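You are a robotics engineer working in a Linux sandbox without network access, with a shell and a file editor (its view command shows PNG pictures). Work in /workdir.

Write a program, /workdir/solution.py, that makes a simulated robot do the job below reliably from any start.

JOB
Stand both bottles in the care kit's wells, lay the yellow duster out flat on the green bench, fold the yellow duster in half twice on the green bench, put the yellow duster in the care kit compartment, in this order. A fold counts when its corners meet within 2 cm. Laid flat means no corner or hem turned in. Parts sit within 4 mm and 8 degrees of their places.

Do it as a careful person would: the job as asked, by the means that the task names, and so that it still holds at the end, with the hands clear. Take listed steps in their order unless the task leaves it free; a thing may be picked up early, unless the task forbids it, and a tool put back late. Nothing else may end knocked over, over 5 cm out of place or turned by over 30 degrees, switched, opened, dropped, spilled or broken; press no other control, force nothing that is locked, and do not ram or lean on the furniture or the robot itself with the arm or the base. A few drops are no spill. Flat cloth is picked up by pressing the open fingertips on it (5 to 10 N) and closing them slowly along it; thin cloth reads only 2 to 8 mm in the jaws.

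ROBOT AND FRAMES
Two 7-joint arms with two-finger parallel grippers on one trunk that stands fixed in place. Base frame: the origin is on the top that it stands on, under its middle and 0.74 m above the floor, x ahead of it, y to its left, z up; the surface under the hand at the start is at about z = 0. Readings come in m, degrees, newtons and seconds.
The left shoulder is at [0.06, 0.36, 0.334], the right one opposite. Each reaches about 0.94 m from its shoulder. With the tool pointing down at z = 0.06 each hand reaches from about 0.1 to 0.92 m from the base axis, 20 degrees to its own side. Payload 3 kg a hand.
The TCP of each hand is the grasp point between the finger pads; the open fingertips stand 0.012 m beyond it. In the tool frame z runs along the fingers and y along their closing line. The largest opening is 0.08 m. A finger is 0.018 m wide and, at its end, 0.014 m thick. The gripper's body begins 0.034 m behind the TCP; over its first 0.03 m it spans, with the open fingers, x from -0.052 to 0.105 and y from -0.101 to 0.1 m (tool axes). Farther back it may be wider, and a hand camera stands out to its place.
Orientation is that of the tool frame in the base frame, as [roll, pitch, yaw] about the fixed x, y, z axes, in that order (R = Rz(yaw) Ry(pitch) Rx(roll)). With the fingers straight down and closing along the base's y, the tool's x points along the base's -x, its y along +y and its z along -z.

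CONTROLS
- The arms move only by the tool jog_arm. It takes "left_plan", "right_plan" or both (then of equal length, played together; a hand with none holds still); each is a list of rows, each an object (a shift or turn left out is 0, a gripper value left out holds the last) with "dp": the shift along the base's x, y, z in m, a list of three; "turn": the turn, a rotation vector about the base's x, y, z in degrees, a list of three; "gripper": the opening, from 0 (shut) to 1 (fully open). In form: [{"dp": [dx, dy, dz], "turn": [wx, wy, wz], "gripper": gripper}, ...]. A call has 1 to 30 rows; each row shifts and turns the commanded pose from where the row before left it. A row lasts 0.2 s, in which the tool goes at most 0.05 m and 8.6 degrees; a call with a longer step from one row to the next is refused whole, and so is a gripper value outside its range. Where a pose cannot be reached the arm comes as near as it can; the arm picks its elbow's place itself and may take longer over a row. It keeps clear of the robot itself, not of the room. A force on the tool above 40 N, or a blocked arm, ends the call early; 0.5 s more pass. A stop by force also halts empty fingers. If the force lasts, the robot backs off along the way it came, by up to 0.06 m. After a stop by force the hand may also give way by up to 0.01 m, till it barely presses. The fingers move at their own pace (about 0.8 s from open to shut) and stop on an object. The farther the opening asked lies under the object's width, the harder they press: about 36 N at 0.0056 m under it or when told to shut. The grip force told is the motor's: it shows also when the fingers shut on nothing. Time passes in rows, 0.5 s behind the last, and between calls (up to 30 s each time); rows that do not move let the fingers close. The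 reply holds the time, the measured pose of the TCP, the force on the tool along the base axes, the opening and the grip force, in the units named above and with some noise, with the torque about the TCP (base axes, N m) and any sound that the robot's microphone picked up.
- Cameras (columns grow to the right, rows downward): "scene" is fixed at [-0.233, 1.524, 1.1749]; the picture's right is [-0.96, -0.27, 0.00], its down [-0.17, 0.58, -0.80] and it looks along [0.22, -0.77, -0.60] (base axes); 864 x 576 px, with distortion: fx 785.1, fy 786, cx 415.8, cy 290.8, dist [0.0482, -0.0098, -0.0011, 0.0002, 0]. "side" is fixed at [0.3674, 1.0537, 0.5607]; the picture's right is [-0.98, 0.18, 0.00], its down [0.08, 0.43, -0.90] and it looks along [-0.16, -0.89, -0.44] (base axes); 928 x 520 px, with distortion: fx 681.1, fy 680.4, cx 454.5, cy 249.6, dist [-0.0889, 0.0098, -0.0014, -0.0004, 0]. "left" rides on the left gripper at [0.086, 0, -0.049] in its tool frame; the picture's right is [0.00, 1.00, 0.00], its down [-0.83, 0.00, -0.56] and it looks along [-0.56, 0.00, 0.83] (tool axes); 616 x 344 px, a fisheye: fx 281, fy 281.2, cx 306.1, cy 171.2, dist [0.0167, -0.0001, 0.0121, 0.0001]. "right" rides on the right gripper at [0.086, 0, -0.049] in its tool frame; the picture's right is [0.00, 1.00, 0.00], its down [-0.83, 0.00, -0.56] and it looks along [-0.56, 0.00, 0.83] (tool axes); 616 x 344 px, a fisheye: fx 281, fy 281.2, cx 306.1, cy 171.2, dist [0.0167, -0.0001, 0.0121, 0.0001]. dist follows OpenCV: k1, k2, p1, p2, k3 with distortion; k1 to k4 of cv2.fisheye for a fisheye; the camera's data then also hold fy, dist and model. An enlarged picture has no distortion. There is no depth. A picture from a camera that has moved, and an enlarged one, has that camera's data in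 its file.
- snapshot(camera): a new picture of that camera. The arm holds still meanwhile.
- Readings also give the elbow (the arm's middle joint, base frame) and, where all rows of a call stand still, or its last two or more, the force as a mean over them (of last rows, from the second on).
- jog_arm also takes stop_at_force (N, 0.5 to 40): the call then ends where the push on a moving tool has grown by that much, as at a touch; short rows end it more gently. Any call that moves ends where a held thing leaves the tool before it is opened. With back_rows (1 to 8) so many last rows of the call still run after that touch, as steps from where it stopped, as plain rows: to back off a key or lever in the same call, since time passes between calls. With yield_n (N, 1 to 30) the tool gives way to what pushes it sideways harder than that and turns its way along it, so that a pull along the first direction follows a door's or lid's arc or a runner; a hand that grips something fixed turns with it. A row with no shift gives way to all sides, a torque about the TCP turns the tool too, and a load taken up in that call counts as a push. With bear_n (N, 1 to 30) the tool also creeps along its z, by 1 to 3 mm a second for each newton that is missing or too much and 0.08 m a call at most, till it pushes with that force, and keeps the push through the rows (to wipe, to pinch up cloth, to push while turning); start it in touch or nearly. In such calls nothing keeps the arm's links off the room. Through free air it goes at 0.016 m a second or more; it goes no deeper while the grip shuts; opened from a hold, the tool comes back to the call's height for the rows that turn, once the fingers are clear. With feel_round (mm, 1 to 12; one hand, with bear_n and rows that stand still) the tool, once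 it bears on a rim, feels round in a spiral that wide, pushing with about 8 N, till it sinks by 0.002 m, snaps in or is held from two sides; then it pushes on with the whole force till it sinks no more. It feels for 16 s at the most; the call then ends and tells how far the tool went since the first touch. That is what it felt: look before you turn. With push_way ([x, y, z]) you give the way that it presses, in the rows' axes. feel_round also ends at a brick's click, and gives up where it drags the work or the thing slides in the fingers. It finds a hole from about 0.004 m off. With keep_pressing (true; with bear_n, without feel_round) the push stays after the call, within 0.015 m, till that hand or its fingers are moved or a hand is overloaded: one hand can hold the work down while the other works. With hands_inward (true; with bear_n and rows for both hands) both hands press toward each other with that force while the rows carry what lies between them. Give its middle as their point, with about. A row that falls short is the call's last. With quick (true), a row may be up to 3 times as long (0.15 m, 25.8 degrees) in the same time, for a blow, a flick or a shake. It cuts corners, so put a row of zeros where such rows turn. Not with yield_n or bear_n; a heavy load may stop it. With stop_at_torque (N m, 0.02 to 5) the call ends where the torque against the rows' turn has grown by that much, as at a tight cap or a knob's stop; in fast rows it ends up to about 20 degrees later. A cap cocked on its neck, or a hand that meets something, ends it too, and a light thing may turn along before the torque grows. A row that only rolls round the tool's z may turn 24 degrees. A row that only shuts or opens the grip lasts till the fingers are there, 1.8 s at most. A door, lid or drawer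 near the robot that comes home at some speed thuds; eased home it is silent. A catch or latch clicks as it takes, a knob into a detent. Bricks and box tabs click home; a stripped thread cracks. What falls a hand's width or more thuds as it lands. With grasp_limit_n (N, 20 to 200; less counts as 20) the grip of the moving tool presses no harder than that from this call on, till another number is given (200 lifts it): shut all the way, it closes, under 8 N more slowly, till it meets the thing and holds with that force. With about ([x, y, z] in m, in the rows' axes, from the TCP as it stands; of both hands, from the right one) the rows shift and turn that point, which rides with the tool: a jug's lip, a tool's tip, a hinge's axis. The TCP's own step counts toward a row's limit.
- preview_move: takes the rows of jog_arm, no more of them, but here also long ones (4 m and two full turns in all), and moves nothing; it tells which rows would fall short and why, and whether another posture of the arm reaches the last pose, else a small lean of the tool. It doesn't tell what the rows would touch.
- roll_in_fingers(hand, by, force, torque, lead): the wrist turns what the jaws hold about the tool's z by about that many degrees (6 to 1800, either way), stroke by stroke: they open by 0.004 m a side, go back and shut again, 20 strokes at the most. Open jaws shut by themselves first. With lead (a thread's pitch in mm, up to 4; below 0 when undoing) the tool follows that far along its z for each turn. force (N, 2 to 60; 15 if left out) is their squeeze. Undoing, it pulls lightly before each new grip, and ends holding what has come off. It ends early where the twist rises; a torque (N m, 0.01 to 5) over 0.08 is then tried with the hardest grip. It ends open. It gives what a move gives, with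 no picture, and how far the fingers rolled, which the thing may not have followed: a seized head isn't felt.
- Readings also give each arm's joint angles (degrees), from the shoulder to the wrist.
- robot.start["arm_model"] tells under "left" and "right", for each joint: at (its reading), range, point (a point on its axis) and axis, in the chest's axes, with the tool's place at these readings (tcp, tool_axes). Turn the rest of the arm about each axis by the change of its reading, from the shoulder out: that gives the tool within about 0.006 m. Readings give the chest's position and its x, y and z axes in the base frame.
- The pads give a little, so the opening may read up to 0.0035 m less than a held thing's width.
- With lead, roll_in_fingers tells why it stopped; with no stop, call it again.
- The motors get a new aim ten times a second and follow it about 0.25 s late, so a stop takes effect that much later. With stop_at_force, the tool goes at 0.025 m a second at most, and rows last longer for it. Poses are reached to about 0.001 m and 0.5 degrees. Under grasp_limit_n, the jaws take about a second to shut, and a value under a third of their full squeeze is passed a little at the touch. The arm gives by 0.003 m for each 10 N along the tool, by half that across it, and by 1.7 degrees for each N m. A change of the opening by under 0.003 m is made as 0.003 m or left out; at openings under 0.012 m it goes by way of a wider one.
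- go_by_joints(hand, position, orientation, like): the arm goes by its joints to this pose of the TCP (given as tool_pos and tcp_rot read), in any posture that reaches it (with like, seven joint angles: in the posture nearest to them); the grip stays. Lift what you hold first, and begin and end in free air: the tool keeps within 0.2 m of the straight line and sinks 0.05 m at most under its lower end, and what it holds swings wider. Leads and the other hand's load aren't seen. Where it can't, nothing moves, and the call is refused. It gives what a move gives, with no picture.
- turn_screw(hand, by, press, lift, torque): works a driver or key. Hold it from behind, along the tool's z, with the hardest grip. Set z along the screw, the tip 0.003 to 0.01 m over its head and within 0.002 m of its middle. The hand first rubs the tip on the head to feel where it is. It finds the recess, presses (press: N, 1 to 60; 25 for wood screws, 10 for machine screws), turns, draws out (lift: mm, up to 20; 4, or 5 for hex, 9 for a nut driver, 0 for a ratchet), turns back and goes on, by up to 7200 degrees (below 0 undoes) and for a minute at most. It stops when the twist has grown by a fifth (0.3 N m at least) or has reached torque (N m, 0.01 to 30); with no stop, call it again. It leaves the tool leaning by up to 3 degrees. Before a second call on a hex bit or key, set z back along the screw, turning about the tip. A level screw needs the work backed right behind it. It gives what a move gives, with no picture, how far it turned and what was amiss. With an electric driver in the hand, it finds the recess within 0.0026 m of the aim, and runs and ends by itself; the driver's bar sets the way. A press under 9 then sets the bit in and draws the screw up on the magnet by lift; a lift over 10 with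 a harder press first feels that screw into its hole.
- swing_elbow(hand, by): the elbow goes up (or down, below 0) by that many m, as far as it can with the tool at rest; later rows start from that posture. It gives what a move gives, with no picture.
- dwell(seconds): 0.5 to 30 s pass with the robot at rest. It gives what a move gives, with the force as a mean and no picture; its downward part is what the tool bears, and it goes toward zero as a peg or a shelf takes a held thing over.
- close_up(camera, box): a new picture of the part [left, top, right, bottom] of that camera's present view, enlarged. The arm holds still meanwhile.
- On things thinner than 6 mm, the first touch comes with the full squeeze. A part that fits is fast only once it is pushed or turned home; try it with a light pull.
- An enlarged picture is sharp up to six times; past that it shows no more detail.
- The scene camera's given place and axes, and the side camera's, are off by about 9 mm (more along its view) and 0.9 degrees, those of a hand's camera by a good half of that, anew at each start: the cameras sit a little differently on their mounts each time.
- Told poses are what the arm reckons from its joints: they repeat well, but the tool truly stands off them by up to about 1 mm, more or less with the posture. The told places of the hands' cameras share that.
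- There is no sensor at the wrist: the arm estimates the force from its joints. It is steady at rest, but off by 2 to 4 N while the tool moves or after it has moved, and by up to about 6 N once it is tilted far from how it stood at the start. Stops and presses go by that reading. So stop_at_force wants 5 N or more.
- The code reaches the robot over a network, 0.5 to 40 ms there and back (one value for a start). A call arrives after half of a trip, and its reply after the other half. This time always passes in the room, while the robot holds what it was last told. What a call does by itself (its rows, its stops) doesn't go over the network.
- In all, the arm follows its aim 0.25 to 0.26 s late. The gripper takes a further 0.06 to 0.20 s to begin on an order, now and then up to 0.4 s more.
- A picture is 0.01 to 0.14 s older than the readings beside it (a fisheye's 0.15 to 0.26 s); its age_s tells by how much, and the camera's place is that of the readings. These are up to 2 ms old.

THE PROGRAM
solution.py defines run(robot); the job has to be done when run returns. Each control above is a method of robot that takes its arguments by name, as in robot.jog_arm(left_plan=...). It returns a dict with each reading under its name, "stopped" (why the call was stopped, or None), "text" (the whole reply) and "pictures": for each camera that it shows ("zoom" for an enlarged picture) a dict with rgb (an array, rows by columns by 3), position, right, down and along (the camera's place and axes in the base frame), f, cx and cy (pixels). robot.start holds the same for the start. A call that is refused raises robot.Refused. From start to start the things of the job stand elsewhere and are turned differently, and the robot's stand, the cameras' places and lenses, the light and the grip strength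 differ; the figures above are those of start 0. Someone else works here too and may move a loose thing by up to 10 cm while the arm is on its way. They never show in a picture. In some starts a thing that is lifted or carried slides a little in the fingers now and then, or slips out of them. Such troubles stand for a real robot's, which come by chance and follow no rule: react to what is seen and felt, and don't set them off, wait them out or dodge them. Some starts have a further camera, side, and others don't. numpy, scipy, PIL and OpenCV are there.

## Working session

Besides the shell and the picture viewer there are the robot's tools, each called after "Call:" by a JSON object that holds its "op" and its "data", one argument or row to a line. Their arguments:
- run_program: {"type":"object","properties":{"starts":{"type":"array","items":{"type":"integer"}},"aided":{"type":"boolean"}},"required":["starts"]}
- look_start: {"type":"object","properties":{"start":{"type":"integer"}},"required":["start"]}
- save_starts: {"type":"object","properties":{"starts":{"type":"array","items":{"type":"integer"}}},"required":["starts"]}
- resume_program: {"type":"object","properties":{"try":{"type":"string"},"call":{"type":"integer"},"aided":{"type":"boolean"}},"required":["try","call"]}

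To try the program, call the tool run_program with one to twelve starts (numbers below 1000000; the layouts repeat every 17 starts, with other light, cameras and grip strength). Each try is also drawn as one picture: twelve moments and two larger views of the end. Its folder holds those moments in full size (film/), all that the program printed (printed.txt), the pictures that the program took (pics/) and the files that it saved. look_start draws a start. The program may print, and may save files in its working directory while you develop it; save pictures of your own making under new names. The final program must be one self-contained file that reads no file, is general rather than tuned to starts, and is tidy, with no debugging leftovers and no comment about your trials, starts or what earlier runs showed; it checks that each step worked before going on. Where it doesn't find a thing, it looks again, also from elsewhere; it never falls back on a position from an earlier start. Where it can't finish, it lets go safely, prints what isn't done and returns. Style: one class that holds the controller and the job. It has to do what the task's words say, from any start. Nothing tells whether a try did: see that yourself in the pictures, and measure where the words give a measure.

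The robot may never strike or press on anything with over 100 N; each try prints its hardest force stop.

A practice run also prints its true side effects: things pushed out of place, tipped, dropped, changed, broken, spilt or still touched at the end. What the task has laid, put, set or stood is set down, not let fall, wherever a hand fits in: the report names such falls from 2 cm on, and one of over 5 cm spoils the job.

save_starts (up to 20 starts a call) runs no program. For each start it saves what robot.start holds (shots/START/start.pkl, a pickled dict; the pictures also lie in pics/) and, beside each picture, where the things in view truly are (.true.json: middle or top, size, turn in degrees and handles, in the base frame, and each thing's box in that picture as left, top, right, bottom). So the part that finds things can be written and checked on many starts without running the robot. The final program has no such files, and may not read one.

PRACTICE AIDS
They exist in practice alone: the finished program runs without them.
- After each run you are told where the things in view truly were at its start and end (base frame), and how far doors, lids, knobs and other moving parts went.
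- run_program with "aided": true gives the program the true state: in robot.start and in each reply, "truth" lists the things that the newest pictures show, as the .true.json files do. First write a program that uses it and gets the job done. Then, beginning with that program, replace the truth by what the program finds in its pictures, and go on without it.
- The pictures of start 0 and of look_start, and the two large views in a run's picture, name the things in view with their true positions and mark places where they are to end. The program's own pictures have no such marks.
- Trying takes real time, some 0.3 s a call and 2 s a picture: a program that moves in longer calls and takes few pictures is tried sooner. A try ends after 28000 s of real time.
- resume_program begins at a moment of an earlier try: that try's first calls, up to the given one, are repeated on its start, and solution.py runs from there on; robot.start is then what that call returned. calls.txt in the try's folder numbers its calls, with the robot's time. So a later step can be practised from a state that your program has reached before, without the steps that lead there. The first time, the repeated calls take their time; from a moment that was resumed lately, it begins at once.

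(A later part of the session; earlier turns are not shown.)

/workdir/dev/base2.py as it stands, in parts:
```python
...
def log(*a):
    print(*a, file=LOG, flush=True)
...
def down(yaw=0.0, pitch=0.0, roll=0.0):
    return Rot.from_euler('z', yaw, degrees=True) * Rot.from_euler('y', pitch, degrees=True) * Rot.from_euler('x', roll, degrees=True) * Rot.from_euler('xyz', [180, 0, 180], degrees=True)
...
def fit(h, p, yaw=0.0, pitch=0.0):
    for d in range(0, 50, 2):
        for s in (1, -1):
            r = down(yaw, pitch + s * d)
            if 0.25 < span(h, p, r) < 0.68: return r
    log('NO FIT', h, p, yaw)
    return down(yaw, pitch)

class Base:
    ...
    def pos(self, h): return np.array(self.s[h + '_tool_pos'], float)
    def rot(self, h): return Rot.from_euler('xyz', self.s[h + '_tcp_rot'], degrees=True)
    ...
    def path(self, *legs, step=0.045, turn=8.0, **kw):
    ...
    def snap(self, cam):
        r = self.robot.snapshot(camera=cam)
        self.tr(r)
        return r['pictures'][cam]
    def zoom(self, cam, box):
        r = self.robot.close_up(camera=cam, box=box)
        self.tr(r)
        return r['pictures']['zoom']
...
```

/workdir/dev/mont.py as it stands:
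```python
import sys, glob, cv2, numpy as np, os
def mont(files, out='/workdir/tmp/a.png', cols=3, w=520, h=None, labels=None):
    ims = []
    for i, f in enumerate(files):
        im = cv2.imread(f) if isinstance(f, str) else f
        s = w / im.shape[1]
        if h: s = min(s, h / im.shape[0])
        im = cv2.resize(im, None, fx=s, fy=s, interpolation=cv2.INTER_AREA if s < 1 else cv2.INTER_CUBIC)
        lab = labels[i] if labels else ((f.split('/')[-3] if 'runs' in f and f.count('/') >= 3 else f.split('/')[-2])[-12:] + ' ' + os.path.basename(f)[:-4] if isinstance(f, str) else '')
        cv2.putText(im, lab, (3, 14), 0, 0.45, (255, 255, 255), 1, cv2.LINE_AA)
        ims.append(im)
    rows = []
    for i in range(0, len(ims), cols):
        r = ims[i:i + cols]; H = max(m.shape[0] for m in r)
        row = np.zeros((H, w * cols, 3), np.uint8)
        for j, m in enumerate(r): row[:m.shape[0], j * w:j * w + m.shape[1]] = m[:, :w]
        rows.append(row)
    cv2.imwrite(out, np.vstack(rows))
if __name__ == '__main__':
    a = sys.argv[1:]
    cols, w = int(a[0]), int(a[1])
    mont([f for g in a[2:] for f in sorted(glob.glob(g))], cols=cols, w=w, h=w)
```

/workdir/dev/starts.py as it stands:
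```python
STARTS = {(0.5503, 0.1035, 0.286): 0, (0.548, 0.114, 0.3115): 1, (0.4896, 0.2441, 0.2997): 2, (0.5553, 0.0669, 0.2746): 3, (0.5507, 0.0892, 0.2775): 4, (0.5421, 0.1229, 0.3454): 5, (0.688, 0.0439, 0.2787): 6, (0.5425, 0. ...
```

Call:
{"op": "run_program", "data": {
  "starts": [0,3,4,5,6,8,13,9],
  "aided": true
}}

```text
start 0: the program ran to its end; ended at 56 s after 24 calls; force stops 2, the hardest at 55 N; side effects: none; picture: runs/004_start0/film.png
truly, at the start (base frame, m): wooden care kit middle [0.361, -0.444, 0.015], turned 8.0 degrees; white polish bottle middle [0.601, -0.467, 0.057], turned -153.0 degrees; yellow oil bottle middle [0.651, -0.308, 0.049], turned -116.0 degrees; yellow duster middle [0.328, 0.271, 0.024], its own corners [[0.287, 0.256, 0.001], [0.364, 0.195, 0.001], [0.307, 0.247, 0.004], [0.271, 0.355, 0.001]], 15% lying open; green bench top [0.338, -0.09, 0.0], turned 90.0 degrees; care kit compartment top [0.33, -0.448, 0.005], turned 8.0 degrees; small enamel tin middle [0.675, 0.3, 0.036], turned -120.0 degrees; hand brush middle [0.67, -0.11, 0.039], turned -86.0 degrees; wood stain tin middle [0.66, 0.41, 0.059], turned -80.0 degrees
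truly, at the end (base frame, m): wooden care kit middle [0.361, -0.444, 0.015], turned 8.0 degrees; white polish bottle middle [0.601, -0.467, 0.057], turned -153.0 degrees; yellow oil bottle middle [0.651, -0.308, 0.049], turned -116.0 degrees; yellow duster middle [0.403, -0.061, 0.013], its own corners [[0.408, -0.067, 0.001], [0.345, -0.069, 0.011], [0.519, -0.07, 0.036], [0.3, -0.078, 0.001]], 24% lying open; green bench top [0.338, -0.09, 0.0], turned 90.0 degrees; care kit compartment top [0.33, -0.448, 0.005], turned 8.0 degrees; hand brush middle [0.67, -0.11, 0.039], turned -86.0 degrees; small enamel tin middle [0.675, 0.3, 0.036], turned -120.0 degrees
0 bear 0.24 193

start 3: the program ran to its end; ended at 64 s after 28 calls; force stops 5, the hardest at 63 N; side effects: none; picture: runs/004_start3/film.png
truly, at the start (base frame, m): wooden care kit middle [0.281, -0.355, 0.015], turned -6.0 degrees; white polish bottle middle [0.605, -0.42, 0.057], turned -164.0 degrees; yellow oil bottle middle [0.355, -0.187, 0.049], turned -78.0 degrees; yellow duster middle [0.335, 0.238, 0.024], its own corners [[0.282, 0.247, 0.001], [0.31, 0.166, 0.001], [0.289, 0.232, 0.035], [0.322, 0.34, 0.001]], 16% lying open; green bench top [0.338, -0.09, 0.0], turned 90.0 degrees; care kit compartment top [0.249, -0.351, 0.005], turned -6.0 degrees; hand brush middle [0.67, -0.11, 0.039], turned -86.0 degrees; small enamel tin middle [0.675, 0.3, 0.036], turned -120.0 degrees; wood stain tin middle [0.66, 0.41, 0.059], turned -80.0 degrees
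truly, at the end (base frame, m): wooden care kit middle [0.281, -0.355, 0.015], turned -6.0 degrees; white polish bottle middle [0.605, -0.42, 0.057], turned -164.0 degrees; yellow oil bottle middle [0.355, -0.187, 0.049], turned -78.0 degrees; yellow duster middle [0.417, 0.184, 0.013], its own corners [[0.347, 0.127, 0.001], [0.312, 0.211, 0.003], [0.364, 0.134, 0.007], [0.534, 0.214, 0.001]], 31% lying open; green bench top [0.338, -0.09, 0.0], turned 90.0 degrees; care kit compartment top [0.249, -0.351, 0.005], turned -6.0 degrees; hand brush middle [0.67, -0.11, 0.039], turned -86.0 degrees; small enamel tin middle [0.675, 0.3, 0.036], turned -120.0 degrees
3 pos 0.31 228

start 4: the program ran to its end; ended at 60 s after 24 calls; force stops 1, the hardest at 47 N; side effects: none; picture: runs/004_start4/film.png
truly, at the start (base frame, m): wooden care kit middle [0.275, -0.436, 0.015], turned 83.0 degrees; white polish bottle middle [0.466, -0.336, 0.057], turned 36.0 degrees; yellow oil bottle middle [0.59, -0.296, 0.049], turned 164.0 degrees; yellow duster middle [0.403, 0.187, 0.025], its own corners [[0.355, 0.204, 0.003], [0.372, 0.127, 0.001], [0.359, 0.203, 0.041], [0.405, 0.287, 0.004]], 17% lying open; green bench top [0.338, -0.09, 0.0], turned 90.0 degrees; care kit compartment top [0.272, -0.468, 0.005], turned 83.0 degrees; small enamel tin middle [0.675, 0.3, 0.036], turned -120.0 degrees; hand brush middle [0.67, -0.11, 0.039], turned -86.0 degrees; wood stain tin middle [0.66, 0.41, 0.059], turned -80.0 degrees
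truly, at the end (base frame, m): wooden care kit middle [0.275, -0.436, 0.015], turned 83.0 degrees; white polish bottle middle [0.466, -0.336, 0.057], turned 36.0 degrees; yellow oil bottle middle [0.59, -0.296, 0.049], turned 164.0 degrees; yellow duster middle [0.42, 0.178, 0.014], its own corners [[0.319, 0.177, 0.01], [0.372, 0.053, 0.001], [0.335, 0.199, 0.008], [0.485, 0.23, 0.008]], 27% lying open; green bench top [0.338, -0.09, 0.0], turned 90.0 degrees; care kit compartment top [0.272, -0.468, 0.005], turned 83.0 degrees; hand brush middle [0.67, -0.11, 0.039], turned -86.0 degrees; small enamel tin middle [0.675, 0.3, 0.036], turned -120.0 degrees
4 bear 0.27 192

start 5: the program ran to its end; ended at 56 s after 28 calls; force stops 8, the hardest at 59 N; side effects: none; picture: runs/004_start5/film.png
truly, at the start (base frame, m): wooden care kit middle [0.27, -0.375, 0.015], turned -98.0 degrees; white polish bottle middle [0.496, -0.243, 0.057], turned -149.0 degrees; yellow oil bottle middle [0.595, -0.47, 0.049], turned 140.0 degrees; yellow duster middle [0.327, 0.195, 0.022], its own corners [[0.286, 0.183, 0.001], [0.349, 0.121, 0.001], [0.288, 0.165, 0.001], [0.268, 0.29, 0.007]], 15% lying open; green bench top [0.338, -0.09, 0.0], turned 90.0 degrees; care kit compartment top [0.274, -0.344, 0.005], turned -98.0 degrees; small enamel tin middle [0.675, 0.3, 0.036], turned -120.0 degrees; hand brush middle [0.67, -0.11, 0.039], turned -86.0 degrees; wood stain tin middle [0.66, 0.41, 0.059], turned -80.0 degrees
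truly, at the end (base frame, m): wooden care kit middle [0.27, -0.375, 0.015], turned -98.0 degrees; white polish bottle middle [0.501, -0.253, 0.057], turned -153.0 degrees; yellow oil bottle middle [0.595, -0.47, 0.049], turned 140.0 degrees; yellow duster middle [0.386, 0.171, 0.017], its own corners [[0.284, 0.093, 0.001], [0.356, 0.095, 0.001], [0.515, 0.195, 0.002], [0.392, 0.288, 0.001]], 32% lying open; green bench top [0.338, -0.09, 0.0], turned 90.0 degrees; care kit compartment top [0.274, -0.344, 0.005], turned -98.0 degrees; hand brush middle [0.67, -0.11, 0.039], turned -86.0 degrees; small enamel tin middle [0.675, 0.3, 0.036], turned -120.0 degrees
5 pos 0.32 155

start 6: the program ran to its end; ended at 58 s after 24 calls; force stops 2, the hardest at 52 N; side effects: none; picture: runs/004_start6/film.png
truly, at the start (base frame, m): wooden care kit middle [0.294, -0.37, 0.015], turned 178.0 degrees; white polish bottle middle [0.477, -0.383, 0.057], turned -143.0 degrees; yellow oil bottle middle [0.582, -0.387, 0.049], turned -68.0 degrees; yellow duster middle [0.418, 0.183, 0.023], its own corners [[0.384, 0.175, 0.001], [0.431, 0.101, 0.001], [0.401, 0.158, 0.001], [0.364, 0.277, 0.001]], 17% lying open; green bench top [0.337, -0.09, 0.0], turned 90.0 degrees; care kit compartment top [0.325, -0.371, 0.005], turned 178.0 degrees; hand brush middle [0.67, -0.11, 0.039], turned -86.0 degrees; small enamel tin middle [0.675, 0.3, 0.036], turned -120.0 degrees; wood stain tin middle [0.66, 0.41, 0.059], turned -80.0 degrees
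truly, at the end (base frame, m): wooden care kit middle [0.294, -0.37, 0.015], turned 178.0 degrees; white polish bottle middle [0.477, -0.383, 0.057], turned -143.0 degrees; yellow oil bottle middle [0.582, -0.387, 0.049], turned -68.0 degrees; yellow duster middle [0.356, 0.059, 0.011], its own corners [[0.349, 0.172, 0.001], [0.326, -0.041, 0.001], [0.321, -0.084, 0.01], [0.335, 0.101, 0.01]], 35% lying open; green bench top [0.337, -0.09, 0.0], turned 90.0 degrees; care kit compartment top [0.325, -0.371, 0.005], turned 178.0 degrees; hand brush middle [0.67, -0.11, 0.039], turned -86.0 degrees; small enamel tin middle [0.675, 0.3, 0.036], turned -120.0 degrees
6 bear 0.35 176

start 8: the program ran to its end; ended at 56 s after 25 calls; force stops 3, the hardest at 58 N; side effects: none; picture: runs/004_start8/film.png
truly, at the start (base frame, m): wooden care kit middle [0.303, -0.425, 0.015], turned 30.0 degrees; white polish bottle middle [0.646, -0.447, 0.057], turned -132.0 degrees; yellow oil bottle middle [0.576, -0.248, 0.049], turned 68.0 degrees; yellow duster middle [0.407, 0.247, 0.021], its own corners [[0.348, 0.268, 0.004], [0.374, 0.178, 0.001], [0.377, 0.252, 0.054], [0.409, 0.375, 0.013]], 18% lying open; green bench top [0.338, -0.09, 0.0], turned 90.0 degrees; care kit compartment top [0.275, -0.441, 0.005], turned 30.0 degrees; hand brush middle [0.67, -0.11, 0.039], turned -86.0 degrees; small enamel tin middle [0.675, 0.3, 0.036], turned -120.0 degrees
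truly, at the end (base frame, m): wooden care kit middle [0.303, -0.425, 0.015], turned 30.0 degrees; white polish bottle middle [0.646, -0.447, 0.057], turned -132.0 degrees; yellow oil bottle middle [0.576, -0.248, 0.049], turned 68.0 degrees; yellow duster middle [0.359, 0.106, 0.012], its own corners [[0.269, -0.043, 0.001], [0.395, -0.002, 0.012], [0.365, 0.249, 0.031], [0.32, 0.238, 0.022]], 35% lying open; green bench top [0.338, -0.09, 0.0], turned 90.0 degrees; care kit compartment top [0.275, -0.441, 0.005], turned 30.0 degrees; hand brush middle [0.67, -0.11, 0.039], turned -86.0 degrees; small enamel tin middle [0.675, 0.3, 0.036], turned -120.0 degrees
8 bear 0.35 168

start 13: the program ran to its end; ended at 90 s after 36 calls; force stops 1, the hardest at 40 N; side effects: none; picture: runs/004_start13/film.png
truly, at the start (base frame, m): wooden care kit middle [0.302, -0.543, 0.015], turned -167.0 degrees; white polish bottle middle [0.425, -0.246, 0.057], turned 151.0 degrees; yellow oil bottle middle [0.258, -0.317, 0.049], turned -66.0 degrees; yellow duster middle [0.426, 0.201, 0.023], its own corners [[0.376, 0.192, 0.001], [0.466, 0.11, 0.001], [0.397, 0.157, 0.022], [0.382, 0.324, 0.001]], 18% lying open; green bench top [0.338, -0.09, 0.0], turned 90.0 degrees; care kit compartment top [0.333, -0.536, 0.005], turned -167.0 degrees; hand brush middle [0.67, -0.11, 0.039], turned -86.0 degrees; small enamel tin middle [0.675, 0.3, 0.036], turned -120.0 degrees; wood stain tin middle [0.66, 0.41, 0.059], turned -80.0 degrees
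truly, at the end (base frame, m): wooden care kit middle [0.302, -0.543, 0.015], turned -167.0 degrees; white polish bottle middle [0.425, -0.246, 0.057], turned 151.0 degrees; yellow oil bottle middle [0.258, -0.317, 0.049], turned -66.0 degrees; yellow duster middle [0.386, -0.068, 0.016], its own corners [[0.295, -0.082, 0.02], [0.51, -0.094, 0.021], [0.326, -0.109, 0.003], [0.286, -0.016, 0.013]], 24% lying open; green bench top [0.338, -0.09, 0.0], turned 90.0 degrees; care kit compartment top [0.333, -0.536, 0.005], turned -167.0 degrees; hand brush middle [0.67, -0.11, 0.039], turned -86.0 degrees; small enamel tin middle [0.675, 0.3, 0.036], turned -120.0 degrees
13 pos 0.24 269

start 9: the program ran to its end; ended at 76 s after 37 calls; force stops 5, the hardest at 54 N; side effects: none; picture: runs/004_start9/film.png
truly, at the start (base frame, m): wooden care kit middle [0.295, -0.39, 0.015], turned -106.0 degrees; white polish bottle middle [0.41, -0.125, 0.057], turned 71.0 degrees; yellow oil bottle middle [0.55, -0.256, 0.049], turned 116.0 degrees; yellow duster middle [0.292, 0.353, 0.021], its own corners [[0.257, 0.333, 0.001], [0.293, 0.251, 0.001], [0.253, 0.311, 0.001], [0.323, 0.461, 0.001]], 18% lying open; green bench top [0.338, 0.01, 0.0], turned 90.0 degrees; care kit compartment top [0.304, -0.359, 0.005], turned -106.0 degrees; small enamel tin middle [0.675, 0.4, 0.036], turned -120.0 degrees; wood stain tin middle [0.66, 0.51, 0.059], turned -80.0 degrees; hand brush middle [0.67, -0.01, 0.039], turned -86.0 degrees
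truly, at the end (base frame, m): wooden care kit middle [0.295, -0.39, 0.015], turned -106.0 degrees; white polish bottle middle [0.479, -0.197, 0.02], turned -95.0 degrees; yellow oil bottle middle [0.55, -0.256, 0.049], turned 116.0 degrees; yellow duster middle [0.438, 0.026, 0.003], its own corners [[0.515, 0.19, 0.001], [0.475, -0.079, 0.002], [0.327, -0.155, 0.001], [0.296, 0.133, 0.001]], 76% lying open; green bench top [0.338, 0.01, 0.0], turned 90.0 degrees; care kit compartment top [0.304, -0.359, 0.005], turned -106.0 degrees; hand brush middle [0.67, -0.01, 0.039], turned -86.0 degrees
9 pos 0.76 229
```

```bash
cd /workdir; ls runs/004_start0; for s in 5 8; do echo == $s; cut -c1-200 runs/004_start$s/log.txt | head -48; done; python3 dev/mont.py 6 280 'runs/004_start*/pics/*zoom.png'
```

```text
calls.txt
film
film.png
log.txt
pics
printed.txt
solution.py
== 5
truth [[0.286, 0.183, 0.001], [0.349, 0.121, 0.001], [0.288, 0.165, 0.001], [0.268, 0.29, 0.007]] open 0.15 top 0.06 sides [0.088 0.075 0.127 0.109]
mode pos
  [] rt=4 t=3.6 l p=[0.2734, 0.2767, 0.018] e=[-1.083  0.227 -0.   ] F=[1.8, -2.0, 0.2] o=0.0481 g=0.1 q=[19, 13, 0, 165, 18, 30, 1]
  [] rt=4 t=3.6 r p=[0.4496, -0.3006, 0.2995] e=[-0.4 -0.6 -0.5] F=[0.7, -2.4, 2.6] o=0.0799 g=0.0 q=[-2, -25, 10, 149, 5, 56, 5]
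  [] rt=6 t=4.5 l p=[0.2751, 0.2762, 0.0163] e=[ 0.617 -0.273  4.3  ] F=[0.3, -0.6, 12.9] o=0.0479 g=0.0 q=[19, 14, 0, 164, 19, 30, -1]
  !! stopped in row 1 (left hand): the force on the tool passed its limit at 40 N (the readings are from after the stop); the commanded pose is now the measured one ['stops so far: 1, the hardest at 4
  resync left [-0.001  0.    -0.002]
  [] rt=9 t=5.4 l p=[0.2755, 0.276, 0.0152] e=[0. 0. 0.] F=[0.9, -1.0, 2.2] o=0.038 g=0.1 q=[19, 14, 0, 165, 19, 29, 0]
  !! None ['stops so far: 1, the hardest at 40 N']
  [] rt=14 t=6.7 l p=[0.2757, 0.2762, 0.0161] e=[ 0.2  0.2 -0.1] F=[1.0, -1.7, -0.3] o=0.0 g=16.3 q=[19, 14, 0, 165, 19, 30, 0]
  !! None ['stops so far: 1, the hardest at 40 N']
  [] rt=20 t=11.1 l p=[0.4204, -0.1705, 0.4493] e=[ 0.4 -0.5 -0.7] F=[0.4, -2.0, 0.3] o=0.0 g=16.8 q=[34, 17, 27, 81, -8, 84, 60]
  [] rt=20 t=11.1 r p=[0.3997, -0.4802, 0.2997] e=[-0.3 -0.2 -0.3] F=[0.4, -0.3, 1.4] o=0.0799 g=0.1 q=[-13, -32, -7, 154, -4, 57, -16]
truth [[0.286, 0.183, 0.001], [0.349, 0.121, 0.001], [0.284, 0.167, 0.001], [0.275, 0.28, 0.001]] open 0.15 top 0.055 sides [0.088 0.08  0.113 0.098]
  !! None ['stops so far: 1, the hardest at 40 N']
  [] rt=26 t=16.9 l p=[0.4201, 0.2601, 0.1201] e=[0.1 0.1 0.1] F=[0.3, -0.6, 0.1] o=0.04 g=0.1 q=[1, -3, 15, 161, 3, 22, 13]
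  !! None ['stops so far: 1, the hardest at 40 N']
  [] rt=28 t=18.8 l p=[0.48, 0.0796, 0.3307] e=[ 0.  -0.4  0.7] F=[1.2, -1.7, 0.0] o=0.0799 g=0.1 q=[9, 4, 21, 111, 9, 84, 28]
  [] rt=28 t=18.8 r p=[0.4202, -0.3007, 0.2992] e=[ 0.2 -0.7 -0.8] F=[-0.5, -3.0, 1.6] o=0.0799 g=0.0 q=[0, -31, 10, 154, 6, 57, 5]
truth [[0.286, 0.183, 0.001], [0.349, 0.121, 0.001], [0.284, 0.167, 0.001], [0.275, 0.28, 0.001]] open 0.15 top 0.055 sides [0.088 0.08  0.113 0.098]
truth [[0.286, 0.183, 0.001], [0.349, 0.121, 0.001], [0.284, 0.167, 0.001], [0.275, 0.28, 0.001]] open 0.15 top 0.055 sides [0.088 0.08  0.113 0.098]
  !! stopped in row 11 (left hand): the force on the tool passed its limit at 59 N (the readings are from after the stop) (hand on the other arm); the commanded pose is now the measured one ['stops so
  resync left [-0.04   0.023 -0.139]
  [] rt=35 t=23.3 l p=[0.321, 0.2432, 0.1563] e=[0. 0. 0.] F=[1.7, -3.0, 0.7] o=0.04 g=0.0 q=[-91, 46, 99, 158, -34, 65, 49]
  resync right [-0.013  0.088 -0.13 ]
  [] rt=35 t=23.3 r p=[0.356, 0.047, 0.1466] e=[0. 0. 0.] F=[1.0, -0.7, 0.4] o=0.04 g=0.0 q=[14, 12, 39, 138, -11, 30, 61]
  !! stopped in row 4 (left hand): the force on the tool passed its limit at 48 N (the readings are from after the stop) (hand on the other arm); the commanded pose is now the measured one ['stops so 
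  resync left [-0.003 -0.    -0.01 ]
  [] rt=43 t=25.2 l p=[0.3236, 0.2433, 0.0219] e=[0. 0. 0.] F=[2.0, -1.9, 3.1] o=0.0398 g=0.2 q=[-60, 44, 60, 153, -48, 46, 52]
  resync right [-0.     0.001 -0.006]
  [] rt=43 t=25.2 r p=[0.3563, 0.0461, 0.0177] e=[0. 0. 0.] F=[-0.4, -3.9, 2.5] o=0.04 g=0.1 q=[27, 32, 21, 134, -33, 18, 76]
  !! None ['stops so far: 3, the hardest at 59 N']
  [] rt=54 t=27.9 l p=[0.3223, 0.2429, 0.024] e=[-1.3 -0.4  0.6] F=[1.0, -2.6, 0.2] o=0.0032 g=19.8 q=[-60, 44, 61, 154, -48, 46, 52]
  [] rt=54 t=27.9 r p=[0.3565, 0.046, 0.0191] e=[ 0.2 -0.1 -0.1] F=[0.0, -1.2, -0.1] o=0.0 g=16.1 q=[27, 32, 21, 134, -32, 18, 76]
  !! stopped in row 3 (right hand): the force on the tool passed its limit at 59 N (the readings are from after the stop) (hand on the other arm); the commanded pose is now the measured one ['stops so
  resync left [-0.09  -0.028  0.187]
  [] rt=60 t=28.9 l p=[0.3105, 0.2626, 0.0633] e=[0. 0. 0.] F=[0.4, 1.1, -0.5] o=0.0032 g=19.6 q=[-77, 40, 74, 160, -43, 49, 48]
  resync right [-0.13  -0.206  0.191]
  [] rt=60 t=28.9 r p=[0.3497, 0.0714, 0.0592] e=[0. 0. 0.] F=[0.6, -2.5, 0.6] o=0.0 g=0.0 q=[25, 28, 26, 133, -28, 21, 74]
truth [[0.287, 0.182, 0.001], [0.363, 0.12, 0.001], [0.285, 0.225, 0.006], [0.26, 0.313, 0.001]] open 0.17 top 0.073 sides [0.098 0.131 0.092 0.134]
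  !! None ['stops so far: 4, the hardest at 59 N']
  [] rt=87 t=34.7 l p=[0.529, 0.2356, 0.12] e=[-1.   0.6 -0. ] F=[1.5, -2.2, 0.2] o=0.0322 g=0.1 q=[-55, 39, 68, 130, -43, 54, 44]
  [] rt=87 t=34.7 r p=[0.5298, -0.1347, 0.119] e=[-0.2  0.3 -1. ] F=[0.7, 0.0, 0.2] o=0.032 g=0.0 q=[-5, 22, 29, 126, -10, 45, 32]
  !! None ['stops so far: 4, the hardest at 59 N']
  [] rt=90 t=37.2 l p=[0.4807, 0.0812, 0.3295] e=[ 0.7  1.2 -0.5] F=[0.0, -3.6, -0.2] o=0.0797 g=0.1 q=[-47, 33, 89, 111, -17, 86, 50]
  [] rt=90 t=37.2 r p=[0.4217, -0.2993, 0.2996] e=[ 1.7  0.7 -0.4] F=[0.7, -0.6, 2.5] o=0.0799 g=0.1 q=[-12, -32, 21, 153, 12, 58, 0]
truth [[0.388, 0.271, 0.016], [0.412, 0.139, 0.003], [0.444, 0.215, 0.015], [0.459, 0.349, 0.001]] open 0.26 top 0.044 sides [0.135 0.083 0.136 0.107]
truth [[0.388, 0.271, 0.016], [0.412, 0.139, 0.003], [0.444, 0.215, 0.015], [0.459, 0.349, 0.001]] open 0.26 top 0.044 sides [0.135 0.083 0.136 0.107]
== 8
truth [[0.348, 0.268, 0.004], [0.374, 0.178, 0.001], [0.377, 0.252, 0.054], [0.409, 0.375, 0.013]] open 0.18 top 0.064 sides [0.094 0.091 0.134 0.123]
mode bear
  [] rt=4 t=3.8 l p=[0.406, 0.3599, 0.0188] e=[-0.376 -0.331  0.8  ] F=[0.4, -0.4, 1.3] o=0.0481 g=0.1 q=[5, 18, 0, 162, 19, 0, -14]
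  [] rt=4 t=3.8 r p=[0.45, -0.3002, 0.3001] e=[-0.  -0.2  0.1] F=[0.0, 1.0, 0.7] o=0.0801 g=0.2 q=[4, -25, 5, 149, 2, 56, 7]
  resync left [-0.001  0.001  0.002]
  [] rt=24 t=11.3 l p=[0.407, 0.3597, 0.0156] e=[0. 0. 0.] F=[-0.1, 0.7, 7.0] o=0.0 g=1.4 q=[4, 19, 0, 161, 19, 0, -14]
  [] rt=31 t=15.6 l p=[0.4192, -0.1704, 0.4468] e=[-0.8 -0.4 -3.2] F=[-0.7, -0.1, 0.3] o=0.0 g=1.5 q=[41, 16, 18, 82, -5, 84, 59]
  [] rt=31 t=15.6 r p=[0.3998, -0.48, 0.3] e=[-0.2  0.  -0. ] F=[0.4, 0.7, 1.3] o=0.0801 g=0.1 q=[-8, -32, -11, 154, -7, 57, -14]
truth [[0.346, 0.269, 0.003], [0.378, 0.176, 0.001], [0.383, 0.287, 0.036], [0.41, 0.38, 0.006]] open 0.2 top 0.055 sides [0.098 0.116 0.101 0.128]
  [] rt=44 t=21.4 l p=[0.4188, 0.26, 0.117] e=[-1.2 -0.  -3. ] F=[0.9, 0.5, -0.5] o=0.04 g=0.0 q=[10, -2, 6, 161, 1, 21, 15]
  [] rt=47 t=23.3 l p=[0.479, 0.0798, 0.3281] e=[-1.  -0.2 -1.9] F=[-0.6, 1.1, -0.2] o=0.0801 g=0.0 q=[17, 5, 13, 111, 10, 84, 27]
  [] rt=47 t=23.3 r p=[0.4202, -0.2994, 0.2997] e=[ 0.2  0.6 -0.3] F=[0.5, -0.2, 1.9] o=0.0801 g=0.0 q=[4, -31, 6, 154, 3, 57, 7]
truth [[0.324, 0.307, 0.001], [0.362, 0.201, 0.001], [0.395, 0.331, 0.033], [0.432, 0.419, 0.007]] open 0.22 top 0.048 sides [0.113 0.138 0.099 0.156]
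truth [[0.324, 0.307, 0.001], [0.362, 0.201, 0.001], [0.395, 0.331, 0.033], [0.432, 0.419, 0.007]] open 0.22 top 0.048 sides [0.113 0.138 0.099 0.156]
  !! stopped in row 17 (left hand): the force on the tool passed its limit at 40 N (the readings are from after the stop); the commanded pose is now the measured one ['stops so far: 1, the hardest at 
  resync left [-0.001 -0.    -0.002]
  [] rt=58 t=28.2 l p=[0.428, 0.4049, 0.0193] e=[0. 0. 0.] F=[-0.2, -0.1, 5.2] o=0.04 g=0.1 q=[-5, 19, 0, 158, 6, 3, -12]
  resync right [-0.    -0.001 -0.004]
  [] rt=58 t=28.2 r p=[0.3668, 0.2159, 0.0208] e=[0. 0. 0.] F=[1.7, 1.0, 4.5] o=0.04 g=0.1 q=[42, 48, 21, 100, -26, 37, 78]
  !! None ['stops so far: 1, the hardest at 40 N']
  resync left [-0.  0. -0.]
  [] rt=77 t=32.3 l p=[0.4283, 0.4049, 0.0194] e=[0. 0. 0.] F=[0.9, -0.1, 7.1] o=0.0083 g=29.1 q=[-4, 19, -1, 158, 6, 3, -12]
  resync right [-0.001 -0.001  0.001]
  [] rt=77 t=32.3 r p=[0.3673, 0.2164, 0.0202] e=[0. 0. 0.] F=[0.3, 0.9, 7.0] o=0.0026 g=41.6 q=[42, 48, 21, 100, -26, 37, 78]
  !! None ['stops so far: 1, the hardest at 40 N']
  [] rt=94 t=36.0 l p=[0.2189, 0.2336, 0.2483] e=[-1.1 -1.4 -1.7] F=[0.5, -5.3, -1.0] o=0.0075 g=25.5 q=[20, -42, 6, 167, 16, 83, 18]
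  [] rt=94 t=36.0 r p=[0.2193, -0.1355, 0.2474] e=[-0.7 -0.5 -2.6] F=[1.5, 6.5, 1.9] o=0.0029 g=41.9 q=[31, -42, 19, 166, 24, 65, 32]
truth [[0.141, 0.047, 0.082], [0.203, -0.14, 0.218], [0.223, 0.073, 0.064], [0.218, 0.235, 0.237]] open 0.31 top 0.248 sides [0.239 0.264 0.237 0.256]
  !! None ['stops so far: 1, the hardest at 40 N']
  [] rt=114 t=40.6 l p=[0.5288, 0.235, 0.1175] e=[-1.2  0.  -2.5] F=[0.2, 0.4, -0.1] o=0.0325 g=0.2 q=[11, 15, 3, 133, 3, 42, 12]
  [] rt=114 t=40.6 r p=[0.5286, -0.1366, 0.1164] e=[-1.4 -1.6 -3.6] F=[1.1, 0.5, 0.8] o=0.0317 g=0.0 q=[13, 20, 11, 126, 0, 44, 24]
  !! None ['stops so far: 1, the hardest at 40 N']
  [] rt=116 t=42.5 l p=[0.479, 0.0795, 0.328] e=[-1.  -0.5 -2. ] F=[-1.0, 1.2, 0.1] o=0.0796 g=0.0 q=[19, 4, 11, 112, 10, 84, 27]
  [] rt=116 t=42.5 r p=[0.419, -0.3007, 0.2963] e=[-1.  -0.7 -3.7] F=[2.5, 0.8, 2.4] o=0.0801 g=0.0 q=[6, -30, 4, 154, 2, 57, 8]
truth [[0.313, 0.071, 0.001], [0.501, -0.086, 0.001], [0.369, 0.097, 0.001], [0.518, 0.25, 0.017]] open 0.48 top 0.028 sides [0.245 0.226 0.214 0.273]
truth [[0.313, 0.071, 0.001], [0.501, -0.086, 0.001], [0.369, 0.097, 0.001], [0.518, 0.25, 0.017]] open 0.48 top 0.028 sides [0.245 0.226 0.214 0.273]
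  !! None ['stops so far: 1, the hardest at 40 N']
  [] rt=125 t=46.4 l p=[0.5086, 0.2338, 0.0148] e=[-0.66  -0.464 -2.2  ] F=[-0.1, 0.4, 2.3] o=0.0395 g=0.1 q=[6, 27, 7, 141, -14, 13, 26]
  [] rt=125 t=46.4 r p=[0.3855, 0.0928, 0.0145] e=[-0.967  0.147 -2.5  ] F=[-1.0, 0.0, 6.5] o=0.0398 g=0.1 q=[34, 37, 17, 122, -25, 25, 71]
  !! stopped in row 7 (left hand): the held thing left the tool; the commanded pose is now the measured one ['stops so far: 1, the hardest at 40 N', 'stopped in row 7 (left hand): the held thing left 
  resync left [0.    0.001 0.002]
  [] rt=136 t=49.5 l p=[0.5089, 0.2334, 0.0149] e=[0. 0. 0.] F=[0.2, -0.2, 1.1] o=0.007 g=0.3 q=[6, 27, 7, 141, -14, 13, 26]
  resync right [ 0.    -0.001  0.002]
  [] rt=136 t=49.5 r p=[0.3864, 0.0934, 0.0148] e=[0. 0. 0.] F=[1.3, 0.3, 3.3] o=0.006 g=1.5 q=[35, 37, 17, 122, -25, 25, 72]
  !! None ['stops so far: 1, the hardest at 40 N']
  [] rt=142 t=50.9 l p=[0.5087, 0.2333, 0.0152] e=[-0.2 -0.1 -0.7] F=[-0.1, -0.4, 0.4] o=0.0039 g=40.8 q=[6, 27, 7, 141, -14, 13, 26]
  [] rt=142 t=50.9 r p=[0.3866, 0.0935, 0.0157] e=[ 0.2  0.1 -0.1] F=[1.5, 0.8, 1.8] o=0.0021 g=41.7 q=[35, 37, 17, 122, -25, 25, 72]
  !! stopped in row 10 (left hand): the force on the tool passed its limit at 57 N (the readings are from after the stop); the commanded pose is now the measured one ['stops so far: 2, the hardest at 
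```

View /workdir/tmp/a.png

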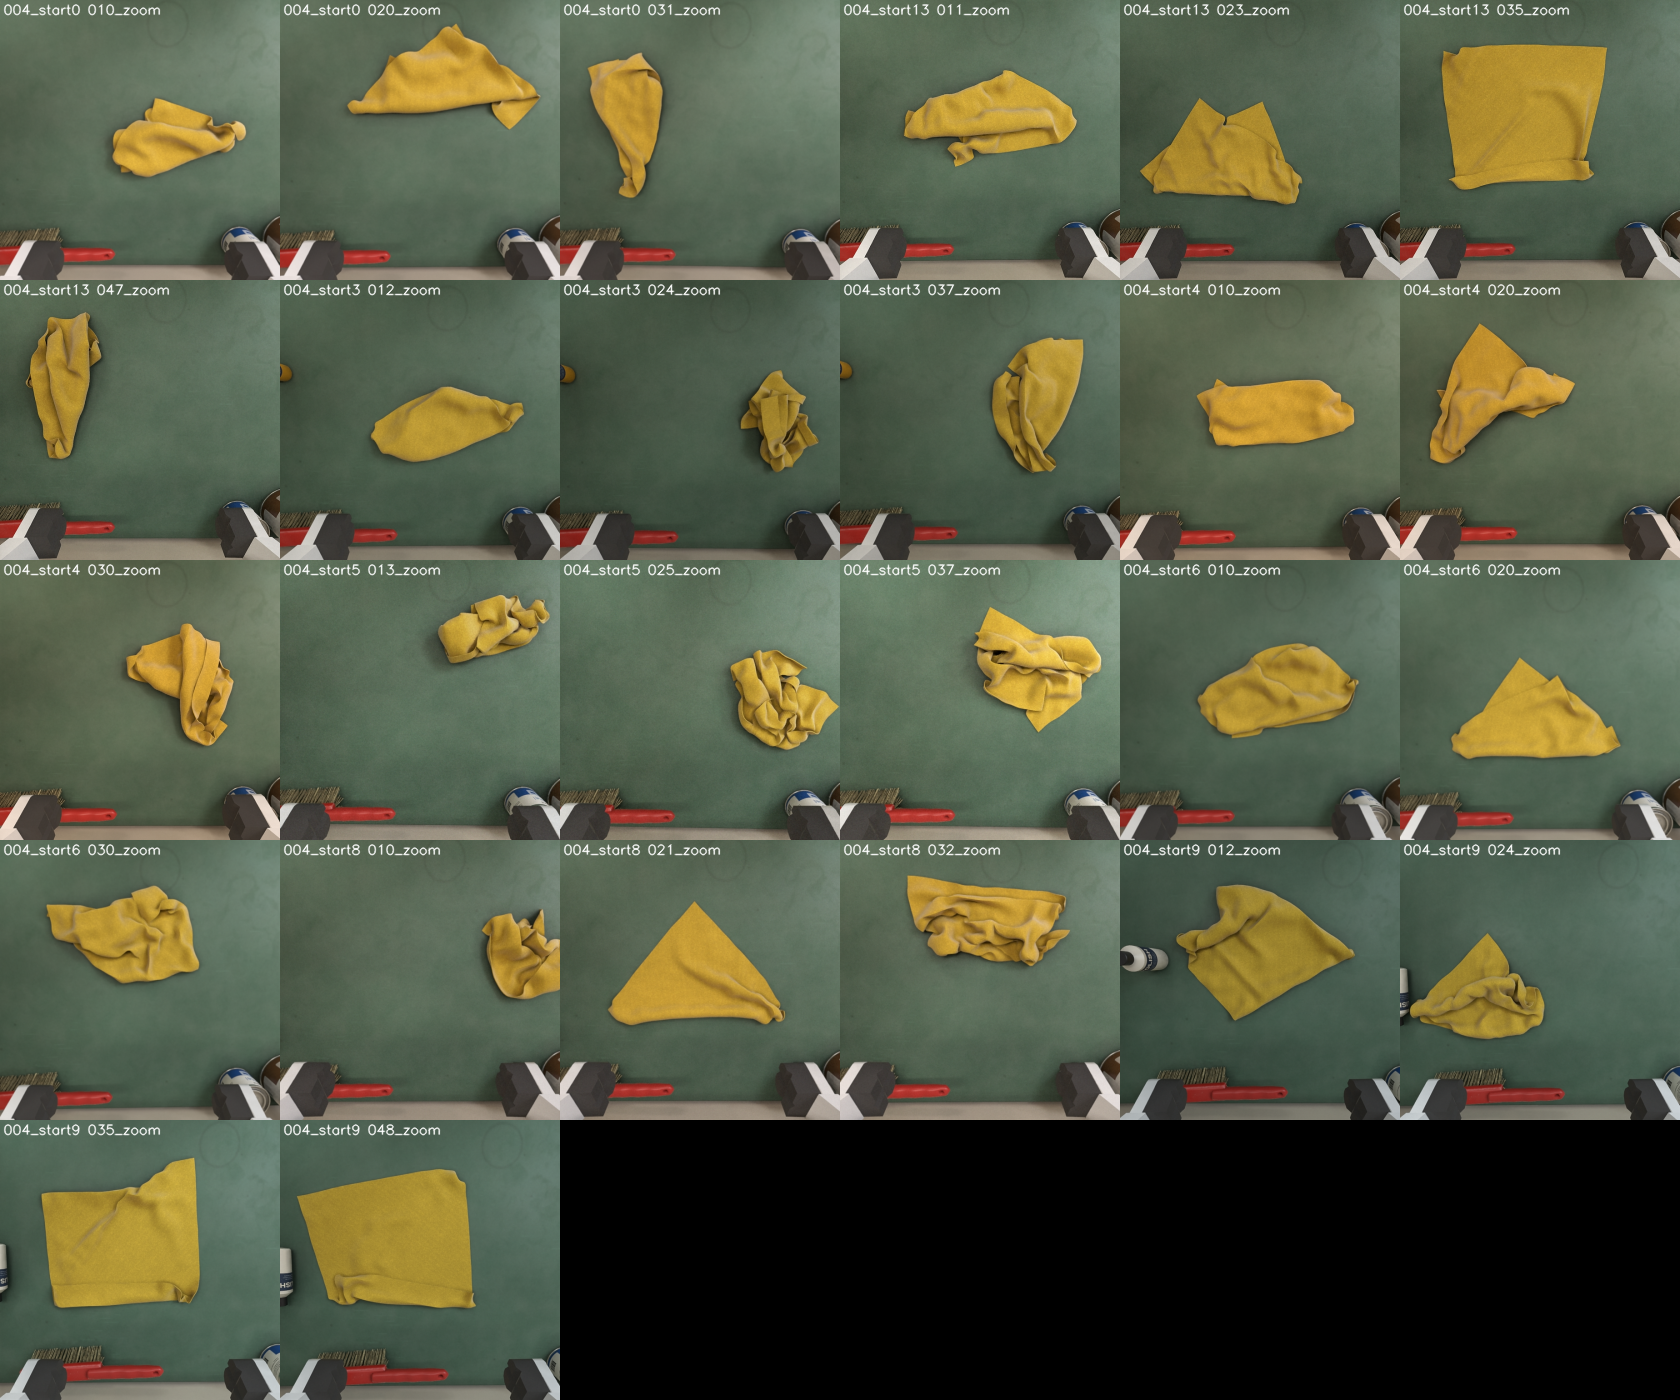

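```bash
cd /workdir; cat runs/004_start13/calls.txt | tr '\n' ';'; grep truth runs/004_start13/log.txt | cut -c1-200; grep -n "stopped" runs/004_start{0,3,4,6,9,13}/log.txt | cut -c1-230 | grep -v "None"
cat dev/starts.py dev/base2.py > solution.py; cat >> solution.py <<'EOF'

L, R = 'left', 'right'
def project(pic, P):
    d = np.atleast_2d(P) - pic['position']
    c = np.stack([d @ pic['right'], d @ pic['down'], d @ pic['along']], -1)
    r = np.hypot(c[:, 0], c[:, 1]); th = np.arctan2(r, c[:, 2]); k = pic['dist']
    td = th * (1 + k[0] * th**2 + k[1] * th**4 + k[2] * th**6 + k[3] * th**8)
    return np.stack([pic['cx'] + pic['f'] * td * c[:, 0] / r, pic['cy'] + pic['fy'] * td * c[:, 1] / r], -1)
def see(b, cam, P, w=50):
    s = b.s
    r = b.rot(cam); pic = dict(position=b.pos(cam) + r.apply([0.086, 0, -0.049]), right=r.apply([0, 1, 0]), down=r.apply([-.827, 0, -.562]), along=r.apply([-.562, 0, .827]), f=281, fy=281, cx=306, cy=171, dist=[0.0167, 0, 0.012, 0])
    u, v = project(pic, P)[0]
    u = np.clip(u, w, 616 - w); v = np.clip(v, w * .7, 344 - w * .7)
    b.zoom(cam, [int(u - w), int(v - w * .7), int(u + w), int(v + w * .7)])

def test(b, h, g, yaw, op, z, tag, lift=(0, 0, 0.05)):
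    log('TEST', tag, h, g, yaw, op, z)
    o = R if h == L else L
    sg = 1 if h == L else -1
    eye = np.array([g[0] + 0.1, g[1] - sg * 0.22, 0.12])
    b.path({h: ([*g, 0.1], fit(h, [*g, 0.05], yaw), op / 0.08), o: (eye + [0, -sg * .05, 0.1],)}, {h: ([*g, 0.03],), o: (eye, down(sg * 115, -20), 1.0)}, {h: ([*g, z],), 'step': 0.008})
    see(b, o, [*g, 0.02])
    for f in (0.6, 0.3, 0.0):
        b.path({h: (None, None, f * op / 0.08), 'rows': 2})
        see(b, o, [*g, 0.02])
    b.path({h: (np.array([*g, z]) + lift,), 'step': 0.02})
    see(b, o, [*g, 0.04])
    b.path({h: ([*g, 0.018],), 'step': 0.02}, {h: (None, None, op / 0.08), 'rows': 3}, {h: ([*g, 0.1],)})
    see(b, o, [*g, 0.02])
    b.path({o: (eye + [0, -sg * .05, 0.15],)}, {o: (None, down(0))})

def run(robot):
    b = Base(robot)
    b.snap(L)
    C = b.C
    i = np.argmin(C[:, 0] - C[:, 1]); c = C[i]
    test(b, L, c[:2] + [0.005, -0.025], 0, 0.04, 0.0125, 'corner parallel')
    test(b, L, c[:2] + [0.14, -0.03], 0, 0.04, 0.0125, 'side, across both on')
    test(b, R, c[:2] + [0.1, -0.285], 0, 0.05, 0.0125, 'side, across straddle')
    test(b, R, c[:2] + [0.02, -0.15], 0, 0.04, 0.014, 'near, light')
    b.path({L: ([0.48, 0.08, 0.33], down(0, 22), 1.0), R: ([0.42, -0.3, 0.3], down(0), 1.0)})
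    b.zoom(L, [150, 0, 460, 290])
EOF
```

```text
1 3.6 s jog_arm;2 4.5 s jog_arm;3 11.8 s jog_arm;4 16.5 s jog_arm;5 16.5 s snapshot;6 22.2 s jog_arm;7 24.1 s jog_arm;8 24.1 s snapshot;9 24.1 s close_up;10 27.1 s jog_arm;11 28.0 s jog_arm;12 35.7 s jog_arm;13 38.6 s jog_arm;14 38.6 s snapshot;15 43.5 s jog_arm;16 45.4 s jog_arm;17 45.4 s snapshot;18 45.4 s close_up;19 48.3 s jog_arm;20 49.2 s jog_arm;21 52.6 s jog_arm;22 55.9 s jog_arm;23 56.0 s snapshot;24 61.3 s jog_arm;25 63.2 s jog_arm;26 63.2 s snapshot;27 63.2 s close_up;28 66.2 s jog_arm;29 67.4 s jog_arm;30 79.4 s jog_arm;31 82.8 s jog_arm;32 82.8 s snapshot;33 87.9 s jog_arm;34 89.9 s jog_arm;35 89.9 s snapshot;36 89.9 s close_up;truth [[0.376, 0.192, 0.001], [0.466, 0.11, 0.001], [0.397, 0.157, 0.022], [0.382, 0.324, 0.001]] open 0.18 top 0.073 sides [0.122 0.086 0.169 0.132]
truth [[0.465, -0.248, 0.184], [0.399, -0.213, 0.049], [0.412, -0.162, 0.19], [0.402, -0.171, 0.442]] open 0.12 top 0.453 sides [0.154 0.151 0.252 0.277]
truth [[0.509, 0.031, 0.001], [0.395, -0.057, 0.003], [0.427, 0.127, 0.002], [0.408, 0.266, 0.001]] open 0.38 top 0.047 sides [0.144 0.187 0.14  0.256]
truth [[0.509, 0.031, 0.001], [0.395, -0.057, 0.003], [0.427, 0.127, 0.002], [0.408, 0.266, 0.001]] open 0.38 top 0.047 sides [0.144 0.187 0.14  0.256]
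truth [[0.236, 0.068, 0.043], [0.228, -0.151, 0.18], [0.195, 0.008, 0.127], [0.213, 0.223, 0.213]] open 0.28 top 0.258 sides [0.258 0.171 0.232 0.231]
truth [[0.377, 0.086, 0.001], [0.518, -0.173, 0.001], [0.371, -0.038, 0.001], [0.545, 0.173, 0.001]] open 0.47 top 0.029 sides [0.295 0.2   0.273 0.189]
truth [[0.377, 0.086, 0.001], [0.518, -0.173, 0.001], [0.371, -0.038, 0.001], [0.545, 0.173, 0.001]] open 0.47 top 0.029 sides [0.295 0.2   0.273 0.189]
truth [[0.213, 0.193, 0.046], [0.186, -0.099, 0.065], [0.209, -0.079, 0.343], [0.217, 0.186, 0.316]] open 0.12 top 0.343 sides [0.294 0.28  0.266 0.27 ]
truth [[0.283, 0.206, 0.001], [0.293, -0.092, 0.016], [0.532, -0.104, 0.025], [0.501, 0.18, 0.003]] open 0.78 top 0.025 sides [0.299 0.239 0.287 0.22 ]
truth [[0.283, 0.206, 0.001], [0.293, -0.092, 0.016], [0.532, -0.104, 0.025], [0.501, 0.18, 0.003]] open 0.78 top 0.025 sides [0.299 0.239 0.287 0.22 ]
truth [[0.175, -0.105, 0.064], [0.209, -0.083, 0.337], [0.199, -0.109, 0.073], [0.213, -0.043, 0.011]] open 0.13 top 0.337 sides [0.276 0.265 0.092 0.09 ]
truth [[0.295, -0.082, 0.02], [0.51, -0.094, 0.021], [0.326, -0.109, 0.003], [0.286, -0.016, 0.013]] open 0.24 top 0.052 sides [0.215 0.185 0.102 0.067]
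truth [[0.295, -0.082, 0.02], [0.51, -0.094, 0.021], [0.326, -0.109, 0.003], [0.286, -0.016, 0.013]] open 0.24 top 0.052 sides [0.215 0.185 0.102 0.067]
runs/004_start0/log.txt:21:  !! stopped in row 10 (left hand): the force on the tool passed its limit at 48 N (the readings are from after the stop); the commanded pose is now the measured one ['stops so far: 1, the hardest at 48 
runs/004_start0/log.txt:27:  !! stopped in row 3 (left hand): the force on the tool passed its limit at 55 N (the readings are from after the stop); the commanded pose is now the measured one ['stops so far: 2, the hardest at 55 N
runs/004_start3/log.txt:5:  !! stopped in row 2 (left hand): the force on the tool passed its limit at 40 N (the readings are from after the stop); the commanded pose is now the measured one ['stops so far: 1, the hardest at 40 N'
runs/004_start3/log.txt:30:  !! stopped in row 8 (left hand): the force on the tool passed its limit at 50 N (the readings are from after the stop); the commanded pose is now the measured one ['stops so far: 2, the hardest at 50 N
runs/004_start3/log.txt:36:  !! stopped in row 17 (right hand): the force on the tool passed its limit at 63 N (the readings are from after the stop); the commanded pose is now the measured one ['stops so far: 3, the hardest at 63
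runs/004_start3/log.txt:46:  !! stopped in row 14 (left hand): the force on the tool passed its limit at 53 N (the readings are from after the stop) (hand on the other arm); the commanded pose is now the measured one ['right hand 
runs/004_start3/log.txt:54:  !! stopped in row 3 (right hand): the held thing left the tool; the commanded pose is now the measured one ['stops so far: 4, the hardest at 63 N', 'stopped in row 3 (right hand): the held thing left t
runs/004_start3/log.txt:62:  !! stopped in row 3 (left hand): the force on the tool passed its limit at 54 N (the readings are from after the stop) (hand on the other arm); the commanded pose is now the measured one ['left hand ou
runs/004_start4/log.txt:21:  !! stopped in row 7 (left hand): the force on the tool passed its limit at 47 N (the readings are from after the stop); the commanded pose is now the measured one ['stops so far: 1, the hardest at 47 N
runs/004_start4/log.txt:43:  !! stopped in row 3 (right hand): the held thing left the tool; the commanded pose is now the measured one ['stops so far: 1, the hardest at 47 N', 'stopped in row 3 (right hand): the held thing left t
runs/004_start6/log.txt:36:  !! stopped in row 8 (left hand): the force on the tool passed its limit at 49 N (the readings are from after the stop); the commanded pose is now the measured one ['stops so far: 1, the hardest at 49 N
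runs/004_start6/log.txt:42:  !! stopped in row 4 (left hand): the force on the tool passed its limit at 52 N (the readings are from after the stop); the commanded pose is now the measured one ['stops so far: 2, the hardest at 52 N
runs/004_start9/log.txt:5:  !! stopped in row 2 (left hand): the force on the tool passed its limit at 40 N (the readings are from after the stop); the commanded pose is now the measured one ['stops so far: 1, the hardest at 40 N'
runs/004_start9/log.txt:34:  !! stopped in row 15 (right hand): the force on the tool passed its limit at 54 N (the readings are from after the stop); the commanded pose is now the measured one ['stops so far: 2, the hardest at 54
runs/004_start9/log.txt:44:  !! stopped in row 10 (left hand): the force on the tool passed its limit at 43 N (the readings are from after the stop) (hand on the other arm); the commanded pose is now the measured one ['stops so fa
runs/004_start9/log.txt:55:  !! stopped in row 4 (left hand): the force on the tool passed its limit at 41 N (the readings are from after the stop) (hand on the other arm); the commanded pose is now the measured one ['stops so far
runs/004_start9/log.txt:75:  !! stopped in row 1 (left hand): the force on the tool passed its limit at 40 N (the readings are from after the stop); the commanded pose is now the measured one ['stops so far: 5, the hardest at 54 N
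runs/004_start13/log.txt:47:  !! stopped in row 2 (left hand): the force on the tool passed its limit at 40 N (the readings are from after the stop); the commanded pose is now the measured one ['stops so far: 1, the hardest at 40 
```

Call:
{"op": "resume_program", "data": {
  "try": "004_start13",
  "call": 26,
  "aided": true
}}

```text
start 13: the program ran to its end; ended at 145 s after 55 calls; force stops 1, the hardest at 40 N; side effects: none; picture: runs/005_start13/film.png
truly, at the start (base frame, m): wooden care kit middle [0.302, -0.543, 0.015], turned -167.0 degrees; white polish bottle middle [0.425, -0.246, 0.057], turned 151.0 degrees; yellow oil bottle middle [0.258, -0.317, 0.049], turned -66.0 degrees; yellow duster middle [0.426, 0.201, 0.023], its own corners [[0.376, 0.192, 0.001], [0.466, 0.11, 0.001], [0.397, 0.157, 0.022], [0.382, 0.324, 0.001]], 18% lying open; green bench top [0.338, -0.09, 0.0], turned 90.0 degrees; care kit compartment top [0.333, -0.536, 0.005], turned -167.0 degrees; hand brush middle [0.67, -0.11, 0.039], turned -86.0 degrees; small enamel tin middle [0.675, 0.3, 0.036], turned -120.0 degrees; wood stain tin middle [0.66, 0.41, 0.059], turned -80.0 degrees
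truly, at the end (base frame, m): wooden care kit middle [0.302, -0.543, 0.015], turned -167.0 degrees; white polish bottle middle [0.425, -0.246, 0.057], turned 151.0 degrees; yellow oil bottle middle [0.258, -0.317, 0.049], turned -66.0 degrees; yellow duster middle [0.412, 0.041, 0.004], its own corners [[0.255, 0.161, 0.001], [0.292, -0.083, 0.001], [0.513, -0.113, 0.011], [0.486, 0.189, 0.003]], 72% lying open; green bench top [0.338, -0.09, 0.0], turned 90.0 degrees; care kit compartment top [0.333, -0.536, 0.005], turned -167.0 degrees; hand brush middle [0.67, -0.11, 0.039], turned -86.0 degrees; small enamel tin middle [0.675, 0.3, 0.036], turned -120.0 degrees
```

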